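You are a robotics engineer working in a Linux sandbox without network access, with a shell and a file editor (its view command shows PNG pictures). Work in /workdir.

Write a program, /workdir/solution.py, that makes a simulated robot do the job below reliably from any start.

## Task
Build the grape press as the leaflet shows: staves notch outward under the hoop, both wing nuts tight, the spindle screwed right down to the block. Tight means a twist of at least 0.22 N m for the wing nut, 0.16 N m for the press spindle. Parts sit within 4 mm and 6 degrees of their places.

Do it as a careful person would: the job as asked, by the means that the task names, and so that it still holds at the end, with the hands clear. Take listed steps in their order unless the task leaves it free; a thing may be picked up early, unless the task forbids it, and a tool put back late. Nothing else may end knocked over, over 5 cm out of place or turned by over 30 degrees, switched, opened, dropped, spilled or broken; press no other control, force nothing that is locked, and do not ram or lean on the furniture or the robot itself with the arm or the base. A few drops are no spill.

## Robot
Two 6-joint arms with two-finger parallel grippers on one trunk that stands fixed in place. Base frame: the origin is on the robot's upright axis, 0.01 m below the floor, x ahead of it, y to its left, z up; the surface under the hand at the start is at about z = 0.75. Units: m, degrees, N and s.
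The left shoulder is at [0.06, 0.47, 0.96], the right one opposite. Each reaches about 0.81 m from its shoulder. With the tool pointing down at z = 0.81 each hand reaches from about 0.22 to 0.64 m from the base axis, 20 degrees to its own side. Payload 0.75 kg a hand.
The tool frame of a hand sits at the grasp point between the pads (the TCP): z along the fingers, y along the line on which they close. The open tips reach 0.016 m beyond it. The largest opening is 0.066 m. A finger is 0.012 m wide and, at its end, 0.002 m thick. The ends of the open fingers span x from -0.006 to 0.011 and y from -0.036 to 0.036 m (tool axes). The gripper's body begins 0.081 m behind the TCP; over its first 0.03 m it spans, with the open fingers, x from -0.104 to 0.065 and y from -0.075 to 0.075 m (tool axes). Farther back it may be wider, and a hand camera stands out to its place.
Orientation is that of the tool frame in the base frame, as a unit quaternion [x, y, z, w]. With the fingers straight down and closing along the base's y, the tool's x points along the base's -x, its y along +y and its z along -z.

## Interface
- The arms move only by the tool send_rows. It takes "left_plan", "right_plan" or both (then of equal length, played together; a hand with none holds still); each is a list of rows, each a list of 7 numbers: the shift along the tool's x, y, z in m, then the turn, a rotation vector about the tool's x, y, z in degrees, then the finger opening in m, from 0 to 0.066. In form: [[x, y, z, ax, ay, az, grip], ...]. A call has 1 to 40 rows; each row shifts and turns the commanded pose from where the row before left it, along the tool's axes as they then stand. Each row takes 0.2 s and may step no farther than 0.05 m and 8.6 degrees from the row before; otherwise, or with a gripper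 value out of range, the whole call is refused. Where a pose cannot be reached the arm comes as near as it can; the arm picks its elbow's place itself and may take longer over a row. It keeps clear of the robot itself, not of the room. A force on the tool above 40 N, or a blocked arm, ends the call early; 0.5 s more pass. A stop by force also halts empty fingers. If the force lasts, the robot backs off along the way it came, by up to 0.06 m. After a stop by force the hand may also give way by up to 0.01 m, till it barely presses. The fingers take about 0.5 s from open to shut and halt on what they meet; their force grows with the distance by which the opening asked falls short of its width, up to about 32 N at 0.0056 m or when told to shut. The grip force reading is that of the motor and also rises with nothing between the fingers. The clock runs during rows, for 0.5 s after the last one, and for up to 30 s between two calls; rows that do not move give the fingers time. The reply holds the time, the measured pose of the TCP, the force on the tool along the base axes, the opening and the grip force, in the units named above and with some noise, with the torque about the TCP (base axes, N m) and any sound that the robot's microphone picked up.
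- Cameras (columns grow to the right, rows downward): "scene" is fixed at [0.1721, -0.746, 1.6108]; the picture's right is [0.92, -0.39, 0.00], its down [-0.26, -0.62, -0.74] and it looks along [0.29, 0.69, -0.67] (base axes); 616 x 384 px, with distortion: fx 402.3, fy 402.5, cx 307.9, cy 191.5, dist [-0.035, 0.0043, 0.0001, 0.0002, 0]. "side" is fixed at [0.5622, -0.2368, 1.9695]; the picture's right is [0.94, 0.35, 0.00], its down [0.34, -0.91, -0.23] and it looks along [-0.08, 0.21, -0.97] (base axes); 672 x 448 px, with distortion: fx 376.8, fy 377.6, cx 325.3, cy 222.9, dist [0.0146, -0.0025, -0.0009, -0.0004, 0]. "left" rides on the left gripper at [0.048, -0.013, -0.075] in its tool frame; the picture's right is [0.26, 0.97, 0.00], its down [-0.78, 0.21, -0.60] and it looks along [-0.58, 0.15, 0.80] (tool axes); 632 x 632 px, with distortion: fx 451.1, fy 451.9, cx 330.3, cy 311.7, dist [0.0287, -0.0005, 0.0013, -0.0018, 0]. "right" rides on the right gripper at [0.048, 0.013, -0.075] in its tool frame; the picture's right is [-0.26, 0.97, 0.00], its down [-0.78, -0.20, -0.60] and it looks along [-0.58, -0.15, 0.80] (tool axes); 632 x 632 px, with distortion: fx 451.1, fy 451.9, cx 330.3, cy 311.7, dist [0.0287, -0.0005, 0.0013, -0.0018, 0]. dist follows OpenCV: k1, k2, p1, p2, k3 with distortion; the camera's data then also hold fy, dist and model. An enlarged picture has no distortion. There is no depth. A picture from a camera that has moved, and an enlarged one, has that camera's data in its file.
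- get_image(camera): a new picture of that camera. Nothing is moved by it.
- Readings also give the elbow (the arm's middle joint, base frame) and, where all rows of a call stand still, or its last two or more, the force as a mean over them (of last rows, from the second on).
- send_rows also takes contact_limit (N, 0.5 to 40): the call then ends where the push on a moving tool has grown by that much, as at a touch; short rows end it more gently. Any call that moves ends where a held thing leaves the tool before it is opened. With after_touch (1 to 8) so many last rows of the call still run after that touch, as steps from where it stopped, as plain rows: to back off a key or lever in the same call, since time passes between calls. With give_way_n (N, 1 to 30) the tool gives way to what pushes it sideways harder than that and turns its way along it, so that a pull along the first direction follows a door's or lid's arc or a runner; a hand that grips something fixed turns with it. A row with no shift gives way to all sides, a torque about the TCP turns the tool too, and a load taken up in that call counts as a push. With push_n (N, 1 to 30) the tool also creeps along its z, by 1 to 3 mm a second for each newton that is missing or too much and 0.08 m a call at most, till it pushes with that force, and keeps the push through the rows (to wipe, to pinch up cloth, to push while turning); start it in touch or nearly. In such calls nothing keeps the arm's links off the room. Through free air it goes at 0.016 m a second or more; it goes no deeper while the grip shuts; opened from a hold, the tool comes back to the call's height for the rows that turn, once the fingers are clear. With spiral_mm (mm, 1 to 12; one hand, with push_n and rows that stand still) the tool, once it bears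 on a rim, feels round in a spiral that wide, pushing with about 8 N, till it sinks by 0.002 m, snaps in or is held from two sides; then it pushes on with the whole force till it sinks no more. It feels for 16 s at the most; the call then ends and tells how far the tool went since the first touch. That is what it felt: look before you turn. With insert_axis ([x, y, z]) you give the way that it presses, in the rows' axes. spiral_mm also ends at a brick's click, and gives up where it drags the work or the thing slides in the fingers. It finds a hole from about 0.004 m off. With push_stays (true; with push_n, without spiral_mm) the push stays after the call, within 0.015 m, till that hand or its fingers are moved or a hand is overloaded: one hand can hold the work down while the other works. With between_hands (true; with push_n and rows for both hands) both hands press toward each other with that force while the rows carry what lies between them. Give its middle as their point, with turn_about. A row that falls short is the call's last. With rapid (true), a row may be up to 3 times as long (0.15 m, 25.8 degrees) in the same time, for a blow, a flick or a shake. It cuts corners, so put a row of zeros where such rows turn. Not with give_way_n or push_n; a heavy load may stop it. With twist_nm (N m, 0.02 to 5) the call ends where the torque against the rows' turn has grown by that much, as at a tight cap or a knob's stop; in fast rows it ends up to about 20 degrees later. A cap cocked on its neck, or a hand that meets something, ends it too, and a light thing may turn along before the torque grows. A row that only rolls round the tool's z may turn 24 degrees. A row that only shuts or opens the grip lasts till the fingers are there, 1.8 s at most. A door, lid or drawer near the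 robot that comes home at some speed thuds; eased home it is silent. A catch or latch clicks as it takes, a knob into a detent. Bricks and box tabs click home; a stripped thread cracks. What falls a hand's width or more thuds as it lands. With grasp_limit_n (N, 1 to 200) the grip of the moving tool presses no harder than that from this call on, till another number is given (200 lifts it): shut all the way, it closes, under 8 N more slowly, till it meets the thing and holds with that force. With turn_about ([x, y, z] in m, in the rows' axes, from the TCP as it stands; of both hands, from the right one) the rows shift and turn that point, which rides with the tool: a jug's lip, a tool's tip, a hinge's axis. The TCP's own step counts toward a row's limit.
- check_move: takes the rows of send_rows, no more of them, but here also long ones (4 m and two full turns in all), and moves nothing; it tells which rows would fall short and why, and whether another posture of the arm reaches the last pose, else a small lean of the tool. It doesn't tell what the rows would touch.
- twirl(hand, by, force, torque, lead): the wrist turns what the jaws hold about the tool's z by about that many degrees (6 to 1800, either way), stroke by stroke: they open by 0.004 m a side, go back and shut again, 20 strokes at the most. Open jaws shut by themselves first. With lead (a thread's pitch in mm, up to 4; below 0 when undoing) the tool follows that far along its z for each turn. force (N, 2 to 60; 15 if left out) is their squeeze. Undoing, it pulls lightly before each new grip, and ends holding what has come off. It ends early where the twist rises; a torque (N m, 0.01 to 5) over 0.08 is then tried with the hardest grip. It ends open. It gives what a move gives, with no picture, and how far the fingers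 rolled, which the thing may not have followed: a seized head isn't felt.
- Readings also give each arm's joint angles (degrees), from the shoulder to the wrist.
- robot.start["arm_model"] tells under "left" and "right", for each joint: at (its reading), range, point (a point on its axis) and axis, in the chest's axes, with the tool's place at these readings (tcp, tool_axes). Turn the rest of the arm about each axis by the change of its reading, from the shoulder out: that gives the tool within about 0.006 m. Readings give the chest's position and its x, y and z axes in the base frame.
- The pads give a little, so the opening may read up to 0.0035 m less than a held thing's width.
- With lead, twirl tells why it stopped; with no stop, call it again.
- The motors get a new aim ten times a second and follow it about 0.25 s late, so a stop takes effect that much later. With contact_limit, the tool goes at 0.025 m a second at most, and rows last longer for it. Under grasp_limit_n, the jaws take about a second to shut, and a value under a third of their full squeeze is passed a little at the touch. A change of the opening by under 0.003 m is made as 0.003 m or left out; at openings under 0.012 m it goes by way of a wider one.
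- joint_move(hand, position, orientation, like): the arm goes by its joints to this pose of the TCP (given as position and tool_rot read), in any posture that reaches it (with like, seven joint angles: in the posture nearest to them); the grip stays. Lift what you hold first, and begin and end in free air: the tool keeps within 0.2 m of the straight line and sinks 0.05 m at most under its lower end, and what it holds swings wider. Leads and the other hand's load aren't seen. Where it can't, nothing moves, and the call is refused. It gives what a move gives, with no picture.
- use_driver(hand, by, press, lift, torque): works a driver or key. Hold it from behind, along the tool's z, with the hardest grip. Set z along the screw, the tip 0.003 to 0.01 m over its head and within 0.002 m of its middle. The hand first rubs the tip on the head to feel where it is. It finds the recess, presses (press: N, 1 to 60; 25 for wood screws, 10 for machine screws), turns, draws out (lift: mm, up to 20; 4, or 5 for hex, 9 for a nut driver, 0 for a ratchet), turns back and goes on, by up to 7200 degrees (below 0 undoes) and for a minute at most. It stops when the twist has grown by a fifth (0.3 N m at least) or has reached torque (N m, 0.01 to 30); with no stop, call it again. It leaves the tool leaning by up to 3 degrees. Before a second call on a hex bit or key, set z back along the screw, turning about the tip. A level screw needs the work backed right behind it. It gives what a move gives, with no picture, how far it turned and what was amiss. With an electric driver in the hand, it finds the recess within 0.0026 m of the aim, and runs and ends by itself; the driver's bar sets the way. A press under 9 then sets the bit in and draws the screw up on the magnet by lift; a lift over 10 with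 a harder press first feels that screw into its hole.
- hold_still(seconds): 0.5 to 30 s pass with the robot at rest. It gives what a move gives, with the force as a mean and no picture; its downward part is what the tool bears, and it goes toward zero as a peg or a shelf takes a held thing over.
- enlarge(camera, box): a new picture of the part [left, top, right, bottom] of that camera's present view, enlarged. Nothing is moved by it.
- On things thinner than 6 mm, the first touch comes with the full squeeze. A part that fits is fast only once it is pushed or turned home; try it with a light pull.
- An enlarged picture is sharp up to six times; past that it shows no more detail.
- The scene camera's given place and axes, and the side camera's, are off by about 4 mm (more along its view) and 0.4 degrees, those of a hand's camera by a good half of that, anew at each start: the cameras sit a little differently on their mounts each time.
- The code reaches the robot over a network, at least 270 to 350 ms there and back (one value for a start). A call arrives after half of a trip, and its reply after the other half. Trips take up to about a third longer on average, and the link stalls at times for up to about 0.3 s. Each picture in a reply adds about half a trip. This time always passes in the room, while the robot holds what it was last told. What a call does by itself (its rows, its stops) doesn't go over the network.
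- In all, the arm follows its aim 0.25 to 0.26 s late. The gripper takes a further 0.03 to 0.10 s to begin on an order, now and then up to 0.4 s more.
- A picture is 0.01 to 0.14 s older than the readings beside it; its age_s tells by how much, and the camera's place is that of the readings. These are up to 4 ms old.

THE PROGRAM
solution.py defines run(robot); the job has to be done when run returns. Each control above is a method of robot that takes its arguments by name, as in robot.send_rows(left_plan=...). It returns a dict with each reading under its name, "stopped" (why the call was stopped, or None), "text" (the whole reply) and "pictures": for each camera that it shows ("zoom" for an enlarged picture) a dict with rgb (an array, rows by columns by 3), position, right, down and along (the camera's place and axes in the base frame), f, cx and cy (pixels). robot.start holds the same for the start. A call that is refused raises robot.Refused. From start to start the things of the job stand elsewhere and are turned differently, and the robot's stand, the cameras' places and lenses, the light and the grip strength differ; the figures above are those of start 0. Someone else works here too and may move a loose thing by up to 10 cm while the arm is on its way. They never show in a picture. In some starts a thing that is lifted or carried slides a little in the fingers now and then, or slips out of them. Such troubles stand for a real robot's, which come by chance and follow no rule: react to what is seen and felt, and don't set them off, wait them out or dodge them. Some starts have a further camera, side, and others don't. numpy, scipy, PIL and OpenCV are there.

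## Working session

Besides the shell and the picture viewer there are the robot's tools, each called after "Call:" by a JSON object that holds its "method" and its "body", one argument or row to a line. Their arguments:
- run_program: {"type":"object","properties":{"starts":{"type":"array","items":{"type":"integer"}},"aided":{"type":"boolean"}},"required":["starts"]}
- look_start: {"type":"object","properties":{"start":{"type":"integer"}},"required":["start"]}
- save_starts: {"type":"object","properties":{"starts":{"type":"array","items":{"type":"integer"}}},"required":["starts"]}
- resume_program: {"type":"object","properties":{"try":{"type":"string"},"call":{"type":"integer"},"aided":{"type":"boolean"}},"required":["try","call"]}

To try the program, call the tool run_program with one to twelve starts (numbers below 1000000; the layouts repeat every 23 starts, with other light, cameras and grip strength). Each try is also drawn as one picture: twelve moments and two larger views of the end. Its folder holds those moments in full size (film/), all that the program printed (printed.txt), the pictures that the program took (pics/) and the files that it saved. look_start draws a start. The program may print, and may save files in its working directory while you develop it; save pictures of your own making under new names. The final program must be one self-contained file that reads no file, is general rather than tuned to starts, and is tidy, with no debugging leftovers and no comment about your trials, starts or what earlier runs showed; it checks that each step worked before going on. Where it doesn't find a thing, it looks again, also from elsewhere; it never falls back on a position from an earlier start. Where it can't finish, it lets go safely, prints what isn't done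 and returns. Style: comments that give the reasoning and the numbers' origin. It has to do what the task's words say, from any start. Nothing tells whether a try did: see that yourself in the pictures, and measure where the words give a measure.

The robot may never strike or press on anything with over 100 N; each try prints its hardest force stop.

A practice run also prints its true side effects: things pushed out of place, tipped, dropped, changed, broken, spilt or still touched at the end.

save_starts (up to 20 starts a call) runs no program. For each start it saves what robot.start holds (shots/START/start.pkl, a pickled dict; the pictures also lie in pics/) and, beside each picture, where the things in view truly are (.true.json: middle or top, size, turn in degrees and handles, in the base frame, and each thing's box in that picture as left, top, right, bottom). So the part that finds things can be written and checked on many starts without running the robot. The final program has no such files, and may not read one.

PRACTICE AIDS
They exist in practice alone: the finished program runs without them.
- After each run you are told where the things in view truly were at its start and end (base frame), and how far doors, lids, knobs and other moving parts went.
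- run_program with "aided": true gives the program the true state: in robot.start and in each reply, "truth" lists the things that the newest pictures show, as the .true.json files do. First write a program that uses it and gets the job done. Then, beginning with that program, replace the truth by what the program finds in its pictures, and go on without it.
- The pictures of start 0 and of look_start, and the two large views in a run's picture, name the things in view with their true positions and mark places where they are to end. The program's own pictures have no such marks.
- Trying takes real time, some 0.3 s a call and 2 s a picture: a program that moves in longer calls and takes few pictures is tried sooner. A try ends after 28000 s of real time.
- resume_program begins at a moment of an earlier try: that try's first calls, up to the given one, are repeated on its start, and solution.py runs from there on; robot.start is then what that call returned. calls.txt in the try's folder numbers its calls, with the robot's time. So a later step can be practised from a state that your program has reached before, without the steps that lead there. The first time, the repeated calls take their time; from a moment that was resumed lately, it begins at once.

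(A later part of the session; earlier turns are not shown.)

```bash
cd /workdir && wc -l src/*.py dev/*.py && cat src/p1_shapes.py
```

```text
   288 src/p1_shapes.py
   189 src/p2_vision.py
   264 src/p3_arm.py
   237 src/p4_plan.py
   106 src/p5_find.py
    59 src/p6_job.py
    47 dev/base0.py
     6 dev/build.py
  1143 dev/core.py
     9 dev/ed.py
    47 dev/g0.py
    33 dev/kin.py
    14 dev/mont.py
    31 dev/off.py
    35 dev/plantest.py
    62 dev/tools.py
   154 dev/v0.py
    52 dev/x1.py
  2776 total
"""Build the grape press with two soft, roughly calibrated arms.

The plan follows the leaflet: plate, eight staves, hoop, block, beam, wing nuts, spindle.

* Every thing has a mesh, and is found by laying the mesh's outline on the edges in pictures.
* The press base is screwed down, so it serves as the calibration target: pictures of it tell
  how far each arm and camera truly is from its readings.
* Grasps are chosen so that both ends of a carry are in reach and clear of everything else.
  Where no such grasp exists, the part is set down on a free spot and taken anew.
* The press stands too far off for an upright tool, so threads are turned by swinging the
  leaning hand round the thread's axis, stroke by stroke.

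Lengths are in mm and angles in degrees; only calls to the robot use metres. A pose is a 4 x 4
matrix. The sizes of the parts come from fitting these meshes to close pictures of them.
"""
import itertools
from collections import namedtuple

import cv2
import numpy as np
from numpy.linalg import inv, norm
from scipy.spatial.transform import Rotation

X, Y, Z = np.eye(3)
ORIGIN = np.zeros(3)


class Trouble(Exception):
    """A step did not work; the text says which."""


# ---------------------------------------------------------------------------------------------
# Poses. All helpers also take stacks of vectors or poses.
# ---------------------------------------------------------------------------------------------

def shift(by):
    by = np.asarray(by, float)
    pose = np.zeros(by.shape[:-1] + (4, 4)) + np.eye(4)
    pose[..., :3, 3] = by
    return pose


def turn(by, about=ORIGIN):
    """The pose that turns by a rotation vector about a point."""
    by = np.asarray(by, float)
    rot = Rotation.from_rotvec(by.reshape(-1, 3), degrees=True).as_matrix().reshape(by.shape + (3,))
    pose = shift(about - rot @ about)
    pose[..., :3, :3] = rot
    return pose


def yaw(angle, about=ORIGIN):
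    return turn(np.multiply.outer(angle, Z), about)


def twist(six):
    """The pose for three shifts and a rotation vector."""
    return shift(six[..., :3]) @ turn(six[..., 3:])


def untwist(pose):
    rot = Rotation.from_matrix(pose[..., :3, :3]).as_rotvec(degrees=True)
    return np.concatenate([pose[..., :3, 3], rot], -1)


def place_of(pose):
    return pose[..., :3, 3]


def apply(pose, points):
    points = np.asarray(points)
    offset = place_of(pose) if points.ndim == 1 else place_of(pose)[..., None, :]
    return points @ np.swapaxes(pose[..., :3, :3], -1, -2) + offset


def heading(vector):
    return np.degrees(np.arctan2(vector[..., 1], vector[..., 0]))


def lean(pose):
    """The angle between a pose's z and the vertical."""
    return np.degrees(np.arccos(np.clip(pose[..., 2, 2], -1, 1)))


def wrap(angle, period=360):
    return (angle + period / 2) % period - period / 2


# ---------------------------------------------------------------------------------------------
# Meshes (for seeing) and solids (for keeping clear)
# ---------------------------------------------------------------------------------------------

def lathe(profile, at=(0, 0), n=24):
    """A loft (a stack of rings of points) from (radius, height) pairs."""
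    a = np.arange(n) * 2 * np.pi / n
    grow = 1 + (np.pi / n) ** 2 / 3  # gives the polygon the circle's mean radius
    return np.array([np.c_[at[0] + grow * r * np.cos(a), at[1] + grow * r * np.sin(a), np.full(n, z)]
                     for r, z in profile])


def prism(corners, z0, z1):
    corners = np.array(corners, float)
    middle = 0 * corners + corners.mean(0)
    return np.array([np.c_[ring, np.full(len(ring), z)]
                     for ring, z in ((middle, z0), (corners, z0), (corners, z1), (middle, z1))])


def cuboid(x0, x1, y0, y1, z0, z1):
    return prism([(x0, y0), (x1, y0), (x1, y1), (x0, y1)], z0, z1)


class Mesh:
    """Quads with their normals, and edges as (end, end, normal of one face, of the other)."""

    def __init__(self, lofts):
        quads, normals, edges = [], [], []
        for loft in lofts:
            beside = np.roll(loft, -1, 1)
            quad = np.stack([loft[:-1], beside[:-1], beside[1:], loft[1:]], 2)
            normal = np.cross(quad[:, :, 2] - quad[:, :, 0], quad[:, :, 3] - quad[:, :, 1])
            normal /= norm(normal, axis=2, keepdims=True) + 1e-12
            quads.append(quad.reshape(-1, 4, 3))
            normals.append(normal.reshape(-1, 3))
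            edges.append(np.stack([loft[1:-1], beside[1:-1], normal[:-1], normal[1:]], 2))
            edges.append(np.stack([beside[:-1], beside[1:], normal, np.roll(normal, -1, 1)], 2))
        self.quads, self.normals = np.concatenate(quads), np.concatenate(normals)
        self.edges = np.concatenate([edge.reshape(-1, 4, 3) for edge in edges])
        self.sharp = (self.edges[:, 2] * self.edges[:, 3]).sum(1) < 0.8
        self.corners = np.unique(self.quads.reshape(-1, 3).round(2), axis=0)
        self.middle = (self.corners.min(0) + self.corners.max(0)) / 2
        self.radius = norm(self.corners - self.middle, axis=1).max()

    def dots(self, spacing):
        """Points all over the surface: of each cell of a grid, the outermost."""
        dots = []
        for a, b, c, d in self.quads:
            s = np.linspace(0, 1, int(2 * max(norm(b - a), norm(c - d)) / spacing) + 2)[:, None, None]
            t = np.linspace(0, 1, int(2 * max(norm(d - a), norm(c - b)) / spacing) + 2)[:, None]
            dots.append(((a + s * (b - a)) * (1 - t) + (d + s * (c - d)) * t).reshape(-1, 3))
        dots = np.concatenate(dots)
        dots = dots[np.argsort(-norm(dots - self.middle, axis=1))]
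        return dots[np.unique(np.round(dots / spacing).astype(int), axis=0, return_index=True)[1]]


def box(x0, x1, y0, y1, z0, z1):
    return 'box', np.float32([x0, y0, z0]), np.float32([x1, y1, z1]), None


def tube(r0, r1, z0, z1, y=0):
    """A tube along z; with r0 = 0, a cylinder."""
    return 'tube', np.float32([r0 or -r1, z0]), np.float32([r1, z1]), y


def distance(solid, x, y, z):
    """How far points are from a solid; below 0 inside it."""
    form, low, high, axis_y = solid
    coords = (x, y, z) if form == 'box' else (np.sqrt(x * x + (y - axis_y) ** 2), z)
    beyond = [np.maximum(a - c, c - b) for a, b, c in zip(low, high, coords)]
    return np.sqrt(sum(np.maximum(b, 0) ** 2 for b in beyond)) + np.minimum(np.max(beyond, 0), 0)


# ---------------------------------------------------------------------------------------------
# The things. Each has its origin under its middle when it stands as in the finished press.
# ---------------------------------------------------------------------------------------------

# Heights above the table, in the press; its x points away from the spout, the posts lie on y.
POCKET_FLOOR, TRAY_TOP, COLLAR_TOP, STUD_TOP = 32, 50, 161.3, 188.4
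POST_Y, STAVE_RADIUS = 105, 54.9
PLATE_THICK, STAVE_STEP, STAVE_HIGH, BLOCK_HIGH, BEAM_THICK, BOSS_TOP = 11, 81, 95, 85, 16, 22


def base_mesh():
    lofts = [cuboid(-85, 85, -130, 130, 0, 25), cuboid(-104.7, -80, -11, 11, 25, POCKET_FLOOR),
             lathe([(0, 25), (82, 25), (82, 42), (77.7, 42), (77.7, POCKET_FLOOR), (68, POCKET_FLOOR),
                    (68, TRAY_TOP), (62.2, TRAY_TOP), (62.2, POCKET_FLOOR), (0, POCKET_FLOOR)], n=48)]
    # The pockets lie between a ring and an octagon, parted by wedges.
    corners = yaw(22.5 + 45 * np.arange(8))
    lofts.append(prism(apply(corners, 51 * X)[:, :2], POCKET_FLOOR, TRAY_TOP))
    wedge = prism([(50.4, -1.46), (61.9, -6.33), (61.9, 6.33), (50.4, 1.46)], POCKET_FLOOR, TRAY_TOP)
    lofts += [wedge @ corner[:3, :3].T for corner in corners]
    for side in (-1, 1):
        lofts.append(lathe([(0, 25), (13, 25), (13, 32), (8, 32), (8, 157.4), (11.1, 157.4),
                            (11.1, COLLAR_TOP), (4.85, COLLAR_TOP), (4.85, STUD_TOP - 1),
                            (3.85, STUD_TOP), (0, STUD_TOP)], (0, side * POST_Y)))
        lofts.append(cuboid(-104.7, -80, side * 12.5 - 1.5, side * 12.5 + 1.5, 25, 37))
    return Mesh(lofts)


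def stave_mesh():
    """Flat towards -x; rounded and notched at the top towards +x, which is to face outward."""
    def section(apex, radius):
        arc = [(apex - radius + np.sqrt(radius ** 2 - y ** 2), y) for y in np.linspace(-17.1, 17.1, 9)]
        return [(-7, 17.1), (-7, -17.1)] + arc
    return Mesh([np.concatenate([prism(section(6.6, 60), 0, STAVE_STEP)[:3],
                                 prism(section(1, 55), STAVE_STEP, STAVE_HIGH)[1:]])])


def hoop_mesh():
    wall = [(58.4, 0), (62.5, 0), (62.5, 14), (58.4, 14)]
    return Mesh([lathe(wall + wall[:2], n=48),
                 cuboid(62, 82.5, -3.9, 3.9, 0, 14), cuboid(-82.5, -62, -3.9, 3.9, 0, 14)])


def beam_mesh():
    boss = [(0, BEAM_THICK), (16, BEAM_THICK), (16, BOSS_TOP), (8.8, BOSS_TOP), (7.4, 20), (7.4, BEAM_THICK)]
    hole = [(5.7, BEAM_THICK + 0.05), (5.6, BEAM_THICK + 0.05), (5.6, 0)]
    return Mesh([cuboid(-18, 18, -125, 125, 0, BEAM_THICK), lathe(boss),
                 lathe(hole, (0, POST_Y)), lathe(hole, (0, -POST_Y))])


def nut_mesh():
    outline = [(8.7, 3.6), (19.9, 10.4), (20.5, 11.4), (20.6, 22.4), (13.8, 22.5), (7.5, 12.4)]
    wing = prism(outline, -2.2, 2.2)[..., [0, 2, 1]] * [1, -1, 1]
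    return Mesh([lathe([(5.1, 0), (10.5, 0), (9, 12.7), (5.1, 12.7), (5.1, 0)]), wing, wing * [-1, -1, 1]])


def spindle_mesh():
    knob = lathe([(0, 70.6), (26.3, 70.6), (26.3, 83), (0, 83)], n=36)
    knob[..., :2] *= (1 - 0.065 * (1 - np.cos(np.arange(36) * np.pi / 3)))[:, None]  # six lobes
    return Mesh([knob, lathe([(0, 0), (4, 0), (6, 3), (6, 70.6)], n=16)])


class Kind:
    """What things of one kind share.

    period: the turn about z after which it looks the same (0 for round things).
    pinches: (point between the fingertips, line on which they close, width).
    tips: the turns from upright that give the ways it can lie on the table.
    """

    def __init__(self, name, mesh, solids, period=360, pinches=(), tips=(ORIGIN,)):
        self.name, self.mesh, self.solids, self.period = name, mesh, solids, period
        self.pinches = pinches
        self.dots = mesh.dots(8 if pinches else 20)
        self.rests = [shift(-apply(tip, mesh.corners)[:, 2].min() * Z) @ tip
                      for tip in turn(tips) @ shift(-mesh.middle[2] * Z)]


def across(height, width, angles):
    """Pinches across the z axis."""
    return [(height * Z, apply(yaw(angle), X), width) for angle in angles]


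BASE = Kind('press base', base_mesh(),
            [box(-85, 85, -130, 130, 0, 25), box(-105, -80, -14, 14, 25, 37),
             tube(0, 82, 25, 42), tube(0, 68, 25, TRAY_TOP)]
            + [tube(0, r, z0, z1, y) for y in (-POST_Y, POST_Y)
               for r, z0, z1 in ((8, 25, 158), (11, 157, COLLAR_TOP), (5, COLLAR_TOP, STUD_TOP))])
PLATE = Kind('pressing plate',
             Mesh([lathe([(0, 0), (45, 0), (45, PLATE_THICK), (12, PLATE_THICK), (12, 39), (10, 41), (0, 41)],
                         n=36)]),
             [tube(0, 45, 0, PLATE_THICK), tube(0, 12, 0, 41)], 0, across(28, 24, range(0, 180, 15)))
STAVE = Kind('oak stave', stave_mesh(),
             [box(-7, 4.5, -17.1, 17.1, 0, STAVE_STEP), box(-7, 6.6, -10, 10, 0, STAVE_STEP),
              box(-7, 0.5, -17.1, 17.1, 0, STAVE_HIGH)], 360,
             [((-0.4, y, 73), X, 13.6) for y in (-9, 0, 9)] + [((-3, y, 88.5), X, 8) for y in (-6, 0, 6)]
             + [((-1.5, 0, 74), Y, 34.2), ((-4.3, 0, 89), Y, 34.2)],
             [ORIGIN, -90 * Y, 90 * Y, 90 * X, -90 * X])
HOOP = Kind('iron hoop', hoop_mesh(),
            [tube(58.4, 62.5, 0, 14), box(62, 82.5, -3.9, 3.9, 0, 14), box(-82.5, -62, -3.9, 3.9, 0, 14)],
            180, [((x, 0, 7), Y, 7.8) for x in (-73, 73)]
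            + [(60.45 * way + 7 * Z, way, 4.1) for way in apply(yaw(np.arange(0, 360, 15)), X)])
BLOCK = Kind('pressing block',
             Mesh([lathe([(0, 0), (22.8, 0), (22.8, 78), (20, 83), (14, 83), (14, BLOCK_HIGH),
                          (0, BLOCK_HIGH)], n=32)]),
             [tube(0, 22.8, 0, BLOCK_HIGH)], 0, across(68, 45.6, range(0, 180, 15)), [ORIGIN, 90 * X])
BEAM = Kind('press beam', beam_mesh(),
            [box(-18, 18, -125, 125, 0, BEAM_THICK), tube(0, 16, 0, BOSS_TOP)], 180,
            across(8, 36, [0]) + across(20.5, 32, range(15, 180, 15)))
NUT = Kind('wing nut', nut_mesh(), [tube(0, 10, 0, 12.7), box(-20.6, 20.6, -2.2, 2.2, 8, 22.5)], 180,
           across(15, 41.2, [0]) + across(7, 19.4, [90]))
SPINDLE = Kind('press spindle', spindle_mesh(), [tube(0, 6, 0, 71), tube(0, 26.3, 70.6, 83)], 60,
               across(77, 52.6, [0, 60, 120]) + across(58, 12, range(0, 180, 30)), [74 * X, ORIGIN])


class Thing:
    def __init__(self, kind, pose, seat=None):
        self.kind, self.pose = kind, pose
        self.rest = None  # which of its kind's rests it last had on the table
        self.seat = seat  # its pose in the finished press, once it is there

    @property
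    def body(self):
        return self.kind.mesh, self.pose

    @property
    def middle(self):
        return apply(self.pose, self.kind.mesh.middle)
```

```bash
cd /workdir && cat src/p2_vision.py
```

```text
# ---------------------------------------------------------------------------------------------
# Seeing. A "body" is a pair (mesh, pose).
# ---------------------------------------------------------------------------------------------

def hidden(points, bodies):
    """Which points lie behind a body; both are given in the camera's frame."""
    out = np.zeros(len(points), bool)
    rays = points / norm(points, axis=1, keepdims=True)
    for mesh, pose in bodies:
        middle = apply(pose, mesh.middle)
        near = np.flatnonzero(~out & (middle @ middle - (rays @ middle) ** 2 < mesh.radius ** 2))
        if len(near):
            quads, normals = mesh.quads @ pose[:3, :3].T + place_of(pose), mesh.normals @ pose[:3, :3].T
            plane = (normals * quads[:, 0]).sum(1)
            quads, normals, plane = (np.float32(a[plane < 0]) for a in (quads, normals, plane))
            some = np.float32(points[near])
            behind = some @ normals.T < plane - 0.2
            for side in np.cross(quads, np.roll(quads, -1, 1)).transpose(1, 2, 0):
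                behind &= some @ side <= 0
            out[near] = behind.any(1)
    return out


class View:
    """A picture without distortion, and the pose of its camera."""

    def __init__(self, picture):
        self.rgb, self.f = np.ascontiguousarray(picture['rgb'], np.uint8), picture['f']
        self.centre = np.array([picture['cx'], picture['cy']])
        self.size = np.array(self.rgb.shape[1::-1])
        self.free = np.full(self.rgb.shape[:2], 255, np.uint8)  # 0 where the robot is in the way
        if picture.get('dist') is not None:
            lens, ideal = (np.array([[self.f, 0, self.centre[0]], [0, fy, self.centre[1]], [0, 0, 1]])
                           for fy in (picture.get('fy', self.f), self.f))
            self.rgb, self.free = (cv2.undistort(image, lens, np.array(picture['dist'], float), None, ideal)
                                   for image in (self.rgb, self.free))
        self.free = cv2.erode(self.free // 255, np.ones((11, 11)), borderValue=0)
        self.pose = shift(1000 * np.array(picture['position']))
        axes = np.c_[picture['right'], picture['down'], picture['along']]
        self.pose[:3, :3] = Rotation.from_matrix(axes).as_matrix()
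        # The logarithm makes edges independent of the light; the 60 keeps dark grain out.
        self.image = np.log(cv2.GaussianBlur(np.float32(self.rgb), (0, 0), 0.8) + 60)
        self.maps = {}

    def pixels(self, seen):
        """Pixels of points in the camera's frame."""
        return seen[..., :2] / np.maximum(seen[..., 2:], 1) * self.f + self.centre

    def project(self, points):
        return self.pixels(apply(inv(self.pose), points))

    def shows(self, pixels):
        column, row = np.clip(pixels, 0, self.size - 1).astype(int).T
        return self.free[row, column] > 0

    def blot(self, points, margin):
        """Ignore what lies behind a convex piece of the robot."""
        hull = cv2.convexHull(np.int32(np.clip(self.project(points), -20000, 20000)))
        cv2.fillConvexPoly(self.free, hull, 0)
        cv2.polylines(self.free, [hull], True, 0, 2 * margin)

    def outline(self, bodies, others=(), spacing=6):
        """Points on the bodies' visible edges, so many pixels apart, and the edges' normals in the picture."""
        to_camera = inv(self.pose)
        seen = [(mesh, to_camera @ pose) for mesh, pose in [*bodies, *others]]
        ends = []
        for mesh, pose in seen[:len(bodies)]:
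            eye = place_of(inv(pose)) - mesh.edges[:, :1]
            first, second = ((eye * mesh.edges[:, 2:]).sum(2) > 0).T
            ends.append(mesh.edges[(first != second) | (mesh.sharp & first), :2] @ pose[:3, :3].T + place_of(pose))
        ends = np.concatenate(ends)
        ends = ends[ends[..., 2].max(1) > 25]
        for near, far in (ends[:, 0], ends[:, 1]), (ends[:, 1], ends[:, 0]):  # cut 20 mm before the lens
            cut = near[:, 2] < 20
            near[cut] += (far - near)[cut] * (20 - near[cut, 2:]) / (far - near)[cut, 2:]
        along = self.pixels(ends[:, 1]) - self.pixels(ends[:, 0])
        length = norm(along, axis=1) + 1e-9
        marks = np.arange(spacing / 2, length.sum() - 1e-6, spacing)
        edge = np.searchsorted(np.cumsum(length), marks)
        back = (np.cumsum(length)[edge] - marks) / length[edge]
        share = np.c_[back, 1 - back] / ends[edge, :, 2]  # even steps in the picture, not in space
        points = (ends[edge] * share[..., None]).sum(1) / share.sum(1, keepdims=True)
        normals = (along / length[:, None])[edge, ::-1] * [1, -1]
        keep = np.flatnonzero(self.shows(self.pixels(points)))
        keep = keep[~hidden(points[keep], seen)]
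        return apply(self.pose, points[keep]), normals[keep]

    def slopes(self, points, normals, frame):
        """Pixels that outline points go along their normals for each mm or degree of a twist in a frame."""
        seen = apply(inv(self.pose), points)
        slope = np.c_[normals, -(normals * seen[:, :2]).sum(1) / seen[:, 2]] * self.f / seen[:, 2:]
        slope = slope @ self.pose[:3, :3].T @ frame[:3, :3]
        return np.c_[slope, np.radians(np.cross(apply(inv(frame), points), slope))]

    def match(self, points, normals, reach):
        """How far along its normal each outline point has an edge, and how clear that is (0 to 1)."""
        steps = np.arange(-reach - 2, reach + 3)
        line = self.project(points)[:, None] + normals[:, None] * steps[:, None]
        beside = normals[:, None, ::-1] * [2, -2]
        profile = sum(cv2.remap(self.image, np.float32(line + k * beside), None, cv2.INTER_LINEAR,
                                borderMode=cv2.BORDER_REPLICATE) for k in (-1, 0, 1)) / 3
        change = norm(profile[:, 2:] - profile[:, :-2], axis=2)
        before, here, after, steps = change[:, :-2], change[:, 1:-1], change[:, 2:], steps[2:-2]
        peak = (here > before) & (here >= after) & self.shows(line[:, 2:-2]).T
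        best = (peak * here / (here + 0.08) * np.exp(-0.5 * (steps / (0.6 * reach)) ** 2)).argmax(1)
        before, here, after, peak = (a[np.arange(len(best)), best] for a in (before, here, after, peak))
        between = np.clip(0.5 * (before - after) / np.minimum(before - 2 * here + after, -1e-9), -0.5, 0.5)
        return steps[best] + between, peak * here ** 2 / (here ** 2 + 0.06 ** 2)

    def edge_maps(self, slack):
        """For eight directions: how clear an edge lies within so many pixels (0 to 100; 25 if unseen)."""
        if not self.maps:
            dx, dy = (cv2.Sobel(self.image, cv2.CV_32F, *order, scale=0.25) for order in ((1, 0), (0, 1)))
            xx, xy, yy = (cv2.GaussianBlur(a @ np.ones(3, np.float32), (0, 0), 1)
                          for a in (dx * dx, dx * dy, dy * dy))
            even, odd = np.array([xx - yy, 2 * xy]) / (xx + yy + 0.05 ** 2)
            self.maps[0] = [np.uint8(100 * np.maximum(even * np.cos(a) + odd * np.sin(a), 0) ** 2)
                            for a in np.arange(8, dtype=np.float32) * np.pi / 4]
        if slack not in self.maps:
            disc = cv2.getStructuringElement(cv2.MORPH_ELLIPSE, (2 * slack + 1,) * 2)
            self.maps[slack] = np.where(self.free, [cv2.dilate(m * self.free, disc) for m in self.maps[0]], 25)
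        return self.maps[slack]

    def spots(self, points, moves):
        """For each move (row) and point (column), the number of its pixel."""
        seen = np.float32((inv(self.pose) @ moves)[:, :3]).transpose(1, 0, 2) @ np.float32(
            np.c_[points, np.ones(len(points))].T)
        scale = np.float32(self.f) / np.maximum(seen[2], 1)
        column, row = (np.int32(np.clip(seen[k] * scale + np.float32(self.centre[k] + 0.5), 0, int(self.size[k]) - 1))
                       for k in (0, 1))
        return row * int(self.size[0]) + column

    def score(self, points, normals, moves, slack):
        """For each move of an outline, the sum of the edge maps under it."""
        layer = np.int32(np.round(heading(normals) / 22.5) % 8 * self.size.prod())
        return self.edge_maps(slack).take(self.spots(points, moves) + layer).sum(1)


# move: takes the bodies to where they are seen. sureness: the inverse covariance of that move,
# as a twist in the frame. support: the share of the outline on edges. count: its points in view.
Fit = namedtuple('Fit', 'move sureness support count')


def refine(views, bodies, frame, doubt, others=(), move=np.eye(4), reaches=(6, 4, 3, 2, 2)):
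    """Lay the bodies' outline on the nearest edges. doubt: how far they may be off, as a twist in the frame."""
    prior = np.diag(1 / np.square(doubt, dtype=float))
    for reach in reaches:
        found = []
        for view in views:
            points, normals = view.outline([(mesh, move @ pose) for mesh, pose in bodies], others, 5)
            if len(points):
                found.append((view.slopes(points, normals, frame), *view.match(points, normals, reach)))
        if not found:
            return Fit(move, np.zeros((6, 6)), 0, 0)
        slopes, offsets, clear = map(np.concatenate, zip(*found))
        so_far, step = untwist(inv(frame) @ move @ frame), np.zeros(6)
        for _ in range(6):
            miss = offsets - slopes @ step
            weighted = slopes.T * clear / (1 + (4 * miss / reach) ** 2)
            step = np.linalg.solve(weighted @ slopes + prior, weighted @ offsets - prior @ so_far)
        move = frame @ twist(step) @ inv(frame) @ move
    return Fit(move, weighted @ slopes, np.mean(clear * (abs(miss) < 1)), len(miss))


def locate(views, bodies, frame, span, doubt, others=(), tries=3):
    """Search a grid of twists, span to either side, for the bodies, and refine the best few."""
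    sparse = [view.outline(bodies, others, 5) for view in views]
    every = sum(len(points) for points, _ in sparse) // 200 + 1
    sparse = [(view, points[::every], normals[::every])
              for view, (points, normals) in zip(views, sparse) if len(points)]
    if not sparse:
        return Fit(np.eye(4), np.zeros((6, 6)), 0, 0)
    pace = np.sqrt(np.mean(np.concatenate([view.slopes(*outline, frame) for view, *outline in sparse]) ** 2, 0))
    for slack in (2, 3, 4, 6, 9, 14, 20):
        halves = np.int32(np.multiply(span, pace) / (1.5 * slack) + 0.5)
        if np.prod(2 * halves + 1.0) < 20000:
            break
    cells = np.indices(2 * halves + 1).reshape(6, -1).T - halves
    moves = frame @ twist(cells / (halves + 0.5) * span) @ inv(frame)
    score = sum(view.score(*outline, moves, slack) for view, *outline in sparse)
    fits = []
    while len(fits) < tries and (score.any() or not fits):
        best = score.argmax()
        score[abs(cells - cells[best]).max(1) <= 1] = 0
        fits.append(refine(views, bodies, frame, doubt, others, moves[best], (2 * slack + 2, slack + 3, 4, 3)))
    best = max(fits, key=lambda fit: (fit.support - 0.15) * np.sqrt(fit.count))
    return refine(views, bodies, frame, doubt, others, best.move, (3, 2, 2))
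```

```bash
cd /workdir && cat src/p3_arm.py
```

```text
# ---------------------------------------------------------------------------------------------
# The hand, in the tool frame: from the task's figures and the fingers' outline in its camera
# ---------------------------------------------------------------------------------------------

WIDE_OPEN = 66
STRADDLE, LET_GO = 14, 4  # how much wider than a thing the fingers open to take it, and to leave it
TIP = np.array([3, 0, 15])  # the fingers' inner faces lean by 6 degrees, so they pinch at their ends


def finger_loft(side, gap):
    root = [(-22.4, 5.7, -40), (15.9, 4.5, -25), (15.9, 21.1, -25), (-22.4, 27.1, -40)]
    end = [(-2, 0, 16.2), (8, 0, 16.6), (8, 1.7, 16.6), (-2, 1.7, 16.2)]
    loft = np.array([root, end, [np.mean(end, 0)] * 4])
    return ((loft + gap / 2 * Y) * [1, side, 1])[:, ::side]


KNUCKLE = Mesh([prism([(-22.4, -40), (-28, -75), (28, -75), (26, -42), (23, -34), (15.9, -27)],
                      -30, -4.5)[..., [0, 2, 1]] * [1, -1, 1]])
FINGER_DOTS = Mesh([finger_loft(1, 0)]).dots(3)
FINGER_DOTS = np.concatenate([FINGER_DOTS[FINGER_DOTS[:, 2] > 0], Mesh([finger_loft(1, 0)]).dots(7),
                              KNUCKLE.dots(12)])
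# Rail, camera, a housing opposite the camera with its bracket, and the wrist.
PALM = Mesh([cuboid(-35, 28, -75, 75, -105, -75), cuboid(31, 65, -28, 28, -100, -75),
             cuboid(-112, -62, -23, 23, -140, -92), cuboid(-62, -35, -13, 13, -140, -105),
             cuboid(-40, 28, -28, 28, -225, -105)])
PALM_DOTS = PALM.dots(16)
LINK = Mesh([lathe([(0, -20), (32, -20), (32, 310), (0, 310)], n=8)])  # upper arm or forearm
LINK_DOTS = LINK.dots(30)


def hand_dots(gap):
    finger = FINGER_DOTS + gap / 2 * Y
    return np.concatenate([finger, finger * [1, -1, 1], PALM_DOTS])


def aimed(point, way, tilt):
    """The tool with its fingertips at a point, leaning by tilt so that they point that way, camera below."""
    return shift(point) @ yaw(way) @ turn(np.multiply.outer(180 - tilt, Y)) @ shift(-TIP)


# ---------------------------------------------------------------------------------------------
# An arm
# ---------------------------------------------------------------------------------------------

# From joint to joint with the arm straight up, as robot.start["arm_model"] has them.
LINKS = [(0, 0, 0), (0, 0, 0), (59.55, 0, 300), (0, 0, 200), (0, 0, 100), (0, 0, 199.7)]
# Waist, shoulder, elbow, forearm roll, wrist pitch, wrist roll. The elbow and the wrist keep
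# off straight, where the robot's force reading and its own solving for the joints go wild.
LOWEST = np.array([-100, -65, 38, -150, 11, -168])
HIGHEST = np.array([100, 66, 160, 150, 104, 168])
PARKED = np.array([-25, -35, 105, 0, 80, 0])
# How far the readings may be off: the arm's stand (a twist), its joints, its camera's mount.
FAULT_SIZES = np.array([25, 25, 25, 1, 1, 1.5] + [1, 1, 1, 3, 3, 3] + [3, 3, 4, 0.3, 0.3, 0.3])


class Arm:
    """Knows where its tool truly is at given joint readings, and brings the joints to given readings."""

    def __init__(self, robot, name):
        self.robot, self.name, self.side = robot, name, 1 if name == 'left' else -1
        self.shoulder = np.array([60, 470 * self.side, 960])
        self.faults = np.zeros(18)
        self.sightings = []  # (joints, camera pose, frame, weights) from pictures of the press
        self.finger_fit = None
        self.drag = np.zeros(2)  # what the shoulder lags beyond lead(), going up and going down
        self.held, self.in_hand = None, None  # a thing, and its pose in the tool frame
        self.opening = WIDE_OPEN
        self.read(robot.start)
        self.command = self.nominal(self.joints)
        self.mount = inv(self.command) @ View(robot.start['pictures'][name]).pose

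    # Kinematics

    def chain(self, joints):
        """The frames of the six joints, from the shoulder; the last is the tool."""
        roll, pose, frames = -self.side * Z, np.eye(4), []
        for link, axis, angle in zip(LINKS, (roll, Y, Y, roll, Y, roll), np.moveaxis(joints, -1, 0)):
            pose = pose @ shift(link) @ turn(np.multiply.outer(angle, axis))
            frames.append(pose)
        return np.array(frames)

    def nominal(self, joints):
        """The tool pose that the robot reads, and is to be told, at these joint readings."""
        return shift(self.shoulder) @ self.chain(joints)[-1]

    def frames(self, joints, faults=None):
        faults = self.faults if faults is None else faults
        return shift(self.shoulder) @ twist(faults[:6]) @ self.chain(joints + faults[6:12])

    @property
    def tool(self):
        return self.frames(self.joints)[-1]

    def camera(self, joints, faults=None):
        faults = self.faults if faults is None else faults
        return self.frames(joints, faults)[-1] @ self.mount @ twist(faults[12:])

    def solve(self, tools):
        """The joint readings (elbow up, wrist bent down) for true tool poses; too far off gives a straight elbow."""
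        tools = inv(shift(self.shoulder) @ twist(self.faults[:6])) @ tools
        wrist = apply(tools, np.negative(LINKS[5]))
        upper, fore, crook = norm(LINKS[2]), LINKS[3][2] + LINKS[4][2], np.arctan2(LINKS[2][0], LINKS[2][2])
        bend = np.arccos(np.clip(((wrist ** 2).sum(-1) - upper ** 2 - fore ** 2) / (2 * upper * fore), -1, 1))
        shoulder = np.degrees(np.arctan2(norm(wrist[..., :2], axis=-1), wrist[..., 2]) - crook
                              - np.arctan2(fore * np.sin(bend), upper + fore * np.cos(bend)))
        waist, elbow = heading(wrist), np.degrees(bend + crook)
        rest = turn(np.multiply.outer(-shoulder - elbow, Y)) @ yaw(-waist) @ tools
        joints = [-self.side * waist, shoulder, elbow, -self.side * heading(rest[..., :3, 2]), lean(rest),
                  -self.side * heading(rest[..., 2, :3] * [-1, 1, 1])]
        return np.stack(joints, -1) - self.faults[6:12]

    def line(self, start, end, step):
        """Joint readings along the straight way between two tool poses, the first left out."""
        way = untwist(inv(start) @ end)
        count = int(max(norm(way[:3]), 4 * norm(way[3:])) / step) + 1
        return self.solve(start @ twist(np.linspace(0, 1, count + 1)[1:, None] * way))

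    # Readings and calibration

    def read(self, reply):
        def get(what):
            return np.array(reply[f'{self.name}_{what}'], float)
        # The joints are read to 0.1 degrees, which is 1 mm at the tool; its place is read finer.
        joints = np.delete(get('joint angles'), 2)
        places = place_of(self.nominal(joints + np.vstack([np.zeros(6), 0.01 * np.eye(6)])))
        slopes = (places[1:] - places[0]) / 0.01
        self.joints = joints + slopes @ np.linalg.solve(slopes.T @ slopes + 10 * np.eye(3),
                                                        1000 * get('position') - places[0])
        self.gap, self.torque = 1000 * get('finger_gap'), get('torque')
        self.stopped = reply.get('stopped')

    def look(self):
        view = View(self.robot.get_image(camera=self.name)['pictures'][self.name])
        view.pose, view.joints = self.camera(self.joints), self.joints
        for side in (-1, 1):
            view.blot(apply(self.tool, finger_loft(side, self.gap).reshape(-1, 3)), 7)
            view.blot(apply(self.tool, (KNUCKLE.corners + self.gap / 2 * Y) * [1, side, 1]), 7)
        return view

    def bodies(self):
        frames = self.frames(self.joints)
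        fingers = Mesh([finger_loft(side, self.gap) for side in (-1, 1)])
        return [(LINK, frames[1]), (LINK, frames[2]), (PALM, frames[5]), (fingers, frames[5]),
                (KNUCKLE, frames[5] @ shift(self.gap / 2 * Y)), (KNUCKLE, frames[5] @ shift(-(self.gap / 2 + 34.5) * Y))]

    def sight(self, view, fit, frame):
        """Note where a picture of the press shows the camera to be."""
        # No one picture counts for more than 0.3 mm and 0.07 degrees, which the readings are good for.
        spread = inv(fit.sureness + 1e-6 * np.eye(6)) + np.diag([0.3] * 3 + [0.07] * 3) ** 2
        self.sightings.append((view.joints, inv(fit.move) @ view.pose, frame, np.linalg.cholesky(inv(spread)).T))

    def calibrate(self):
        """Find the constant faults that best explain the sightings; gives how far each is then off, in spreads."""
        joints, cameras, frames, weights = map(np.array, zip(*self.sightings))

        def misses(faults):
            off = untwist(inv(frames) @ self.camera(joints, faults) @ inv(cameras) @ frames)
            return (weights @ off[..., None])[..., 0]

        prior, pull = np.diag(1 / FAULT_SIZES ** 2), np.zeros(18)
        if self.finger_fit is not None:
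            mount, sureness = self.finger_fit
            prior[12:, 12:] += sureness
            pull[12:] = sureness @ mount
        for tolerance in (30, 10, 4, 4, 4):
            miss = misses(self.faults)
            slopes = np.array([(misses(self.faults + step) - miss).ravel() for step in 0.01 * np.eye(18)]) / 0.01
            weighted = slopes / np.repeat(1 + (norm(miss, axis=1) / tolerance) ** 2, 6)
            self.faults = self.faults + np.linalg.solve(weighted @ slopes.T + prior,
                                                        pull - prior @ self.faults - weighted @ miss.ravel())
        return norm(misses(self.faults), axis=1)

    # Moving

    def lead(self, joints, ways):
        """By how much the command must lead each joint to keep it moving that way (-1 to 1).

        The figures are the gaps between command and reading in slow moves through free air:
        a sag under the arm's weight, and friction, which at the shoulder grows with the reach.
        """
        reach = (norm(place_of(self.chain(joints)[4])[:2]) - 550) / 1000
        up, down = self.drag + [-3.38 - 7 * reach, -0.6 - 3 * reach]
        sag = np.array([0, (up + down) / 2, -0.1, 0, -0.28, 0])
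        friction = np.array([0.12, (down - up) / 2, np.clip(0.15 - 2 * reach, 0.1, 0.5), 0.17, 0.2, 0.05])
        return sag + friction * ways

    def send(self, commands, opening=None, **limits):
        """Play rows through the given poses, as the robot reads them. False if the call was stopped."""
        self.opening = self.opening if opening is None else float(np.clip(opening, 0, WIDE_OPEN))
        rows = []
        for command in commands:
            way = untwist(inv(self.command) @ command)
            count = int(max(norm(way[:3]) / 49, norm(way[3:]) / 8.5)) + 1  # a row's limits
            poses = twist(np.linspace(0, 1, count + 1)[:, None] * way)
            steps = untwist(inv(poses[:-1]) @ poses[1:]) * ([0.001] * 3 + [1] * 3)
            rows += [[*step, self.opening / 1000] for step in steps.round(7).tolist()]
            self.command = command
        for first in range(0, len(rows), 40):
            self.read(self.robot.send_rows(**{f'{self.name}_plan': rows[first:first + 40]}, **limits))
            if self.stopped:
                self.command = self.nominal(self.joints)
                return False
        return True

    def follow(self, path, opening=None, **limits):
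        """Take the joints through a list of readings, leading each by its friction."""
        commands, before, ways = [], self.joints, np.zeros(6)
        for joints in path:
            push = np.tanh((joints - before) / 0.08)
            ways = ways * (1 - abs(push)) + push
            if not commands and len(path) > 1:  # take up the slack first, so that all joints start together
                commands.append(before + self.lead(before, ways))
            commands.append(joints + self.lead(joints, ways))
            before = joints
        self.ways = ways
        # The still row at the end lets the arm come to rest before it is read.
        return self.send(self.nominal(np.array(commands + commands[-1:])), opening, **limits)

    def travel(self, path, opening=None):
        """Follow a path through free air, and learn from where the shoulder ends how much it lags."""
        arrived = self.follow(path, opening)
        if arrived and abs(self.ways[1]) > 0.99:
            way = int(self.ways[1] > 0)
            self.drag[way] = np.clip(self.drag[way] + 0.6 * (path[-1][1] - self.joints[1]), -2.5, 1)
        return arrived

    def settle(self, tool, point=TIP, within=(1, 2), tries=6):
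        """Nudge the tool to a pose till a point of it is within so much sideways and in height."""
        for attempt in range(tries + 1):
            here = apply(self.tool, point)
            off = apply(tool, point) - here
            if norm(off[:2]) < within[0] and abs(off[2]) < within[1]:
                return True
            if attempt < tries:
                self.travel(self.line(self.tool, tool, 10))
        return False

    def grip(self, opening, **limits):
        self.send([self.command] * 2, opening, **limits)

    def jump(self, joints):
        """Go by the joints, which also makes the commanded pose known."""
        self.command = self.nominal(joints)
        self.read(self.robot.joint_move(hand=self.name, position=(place_of(self.command) / 1000).tolist(),
                                        orientation=Rotation.from_matrix(self.command[:3, :3]).as_quat().tolist(),
                                        like=np.insert(joints, 2, 0).tolist()))


def in_reach(joints, give=0):
    return ((joints > LOWEST - give) & (joints < HIGHEST + give / 2)).all(-1)


def sweep(stops, arm):
    """Joint readings from stop to stop, about a row apart, starting and ending gently."""
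    fine = np.concatenate([np.linspace(a, b, 30) for a, b in zip(stops, stops[1:])])
    poses = arm.nominal(fine)
    steps = untwist(inv(poses[:-1]) @ poses[1:])
    rows = np.r_[0, np.cumsum(np.maximum(norm(steps[:, :3], axis=1) / 42, norm(steps[:, 3:], axis=1) / 8) + 1e-9)]
    count = int(rows[-1] + 2.4)
    pace = np.minimum(1, np.minimum(np.arange(count) + 1, count - np.arange(count)) / 2.5)
    marks = np.cumsum(pace) / pace.sum() * rows[-1]
    return np.array([np.interp(marks, rows, joint) for joint in fine.T]).T
```

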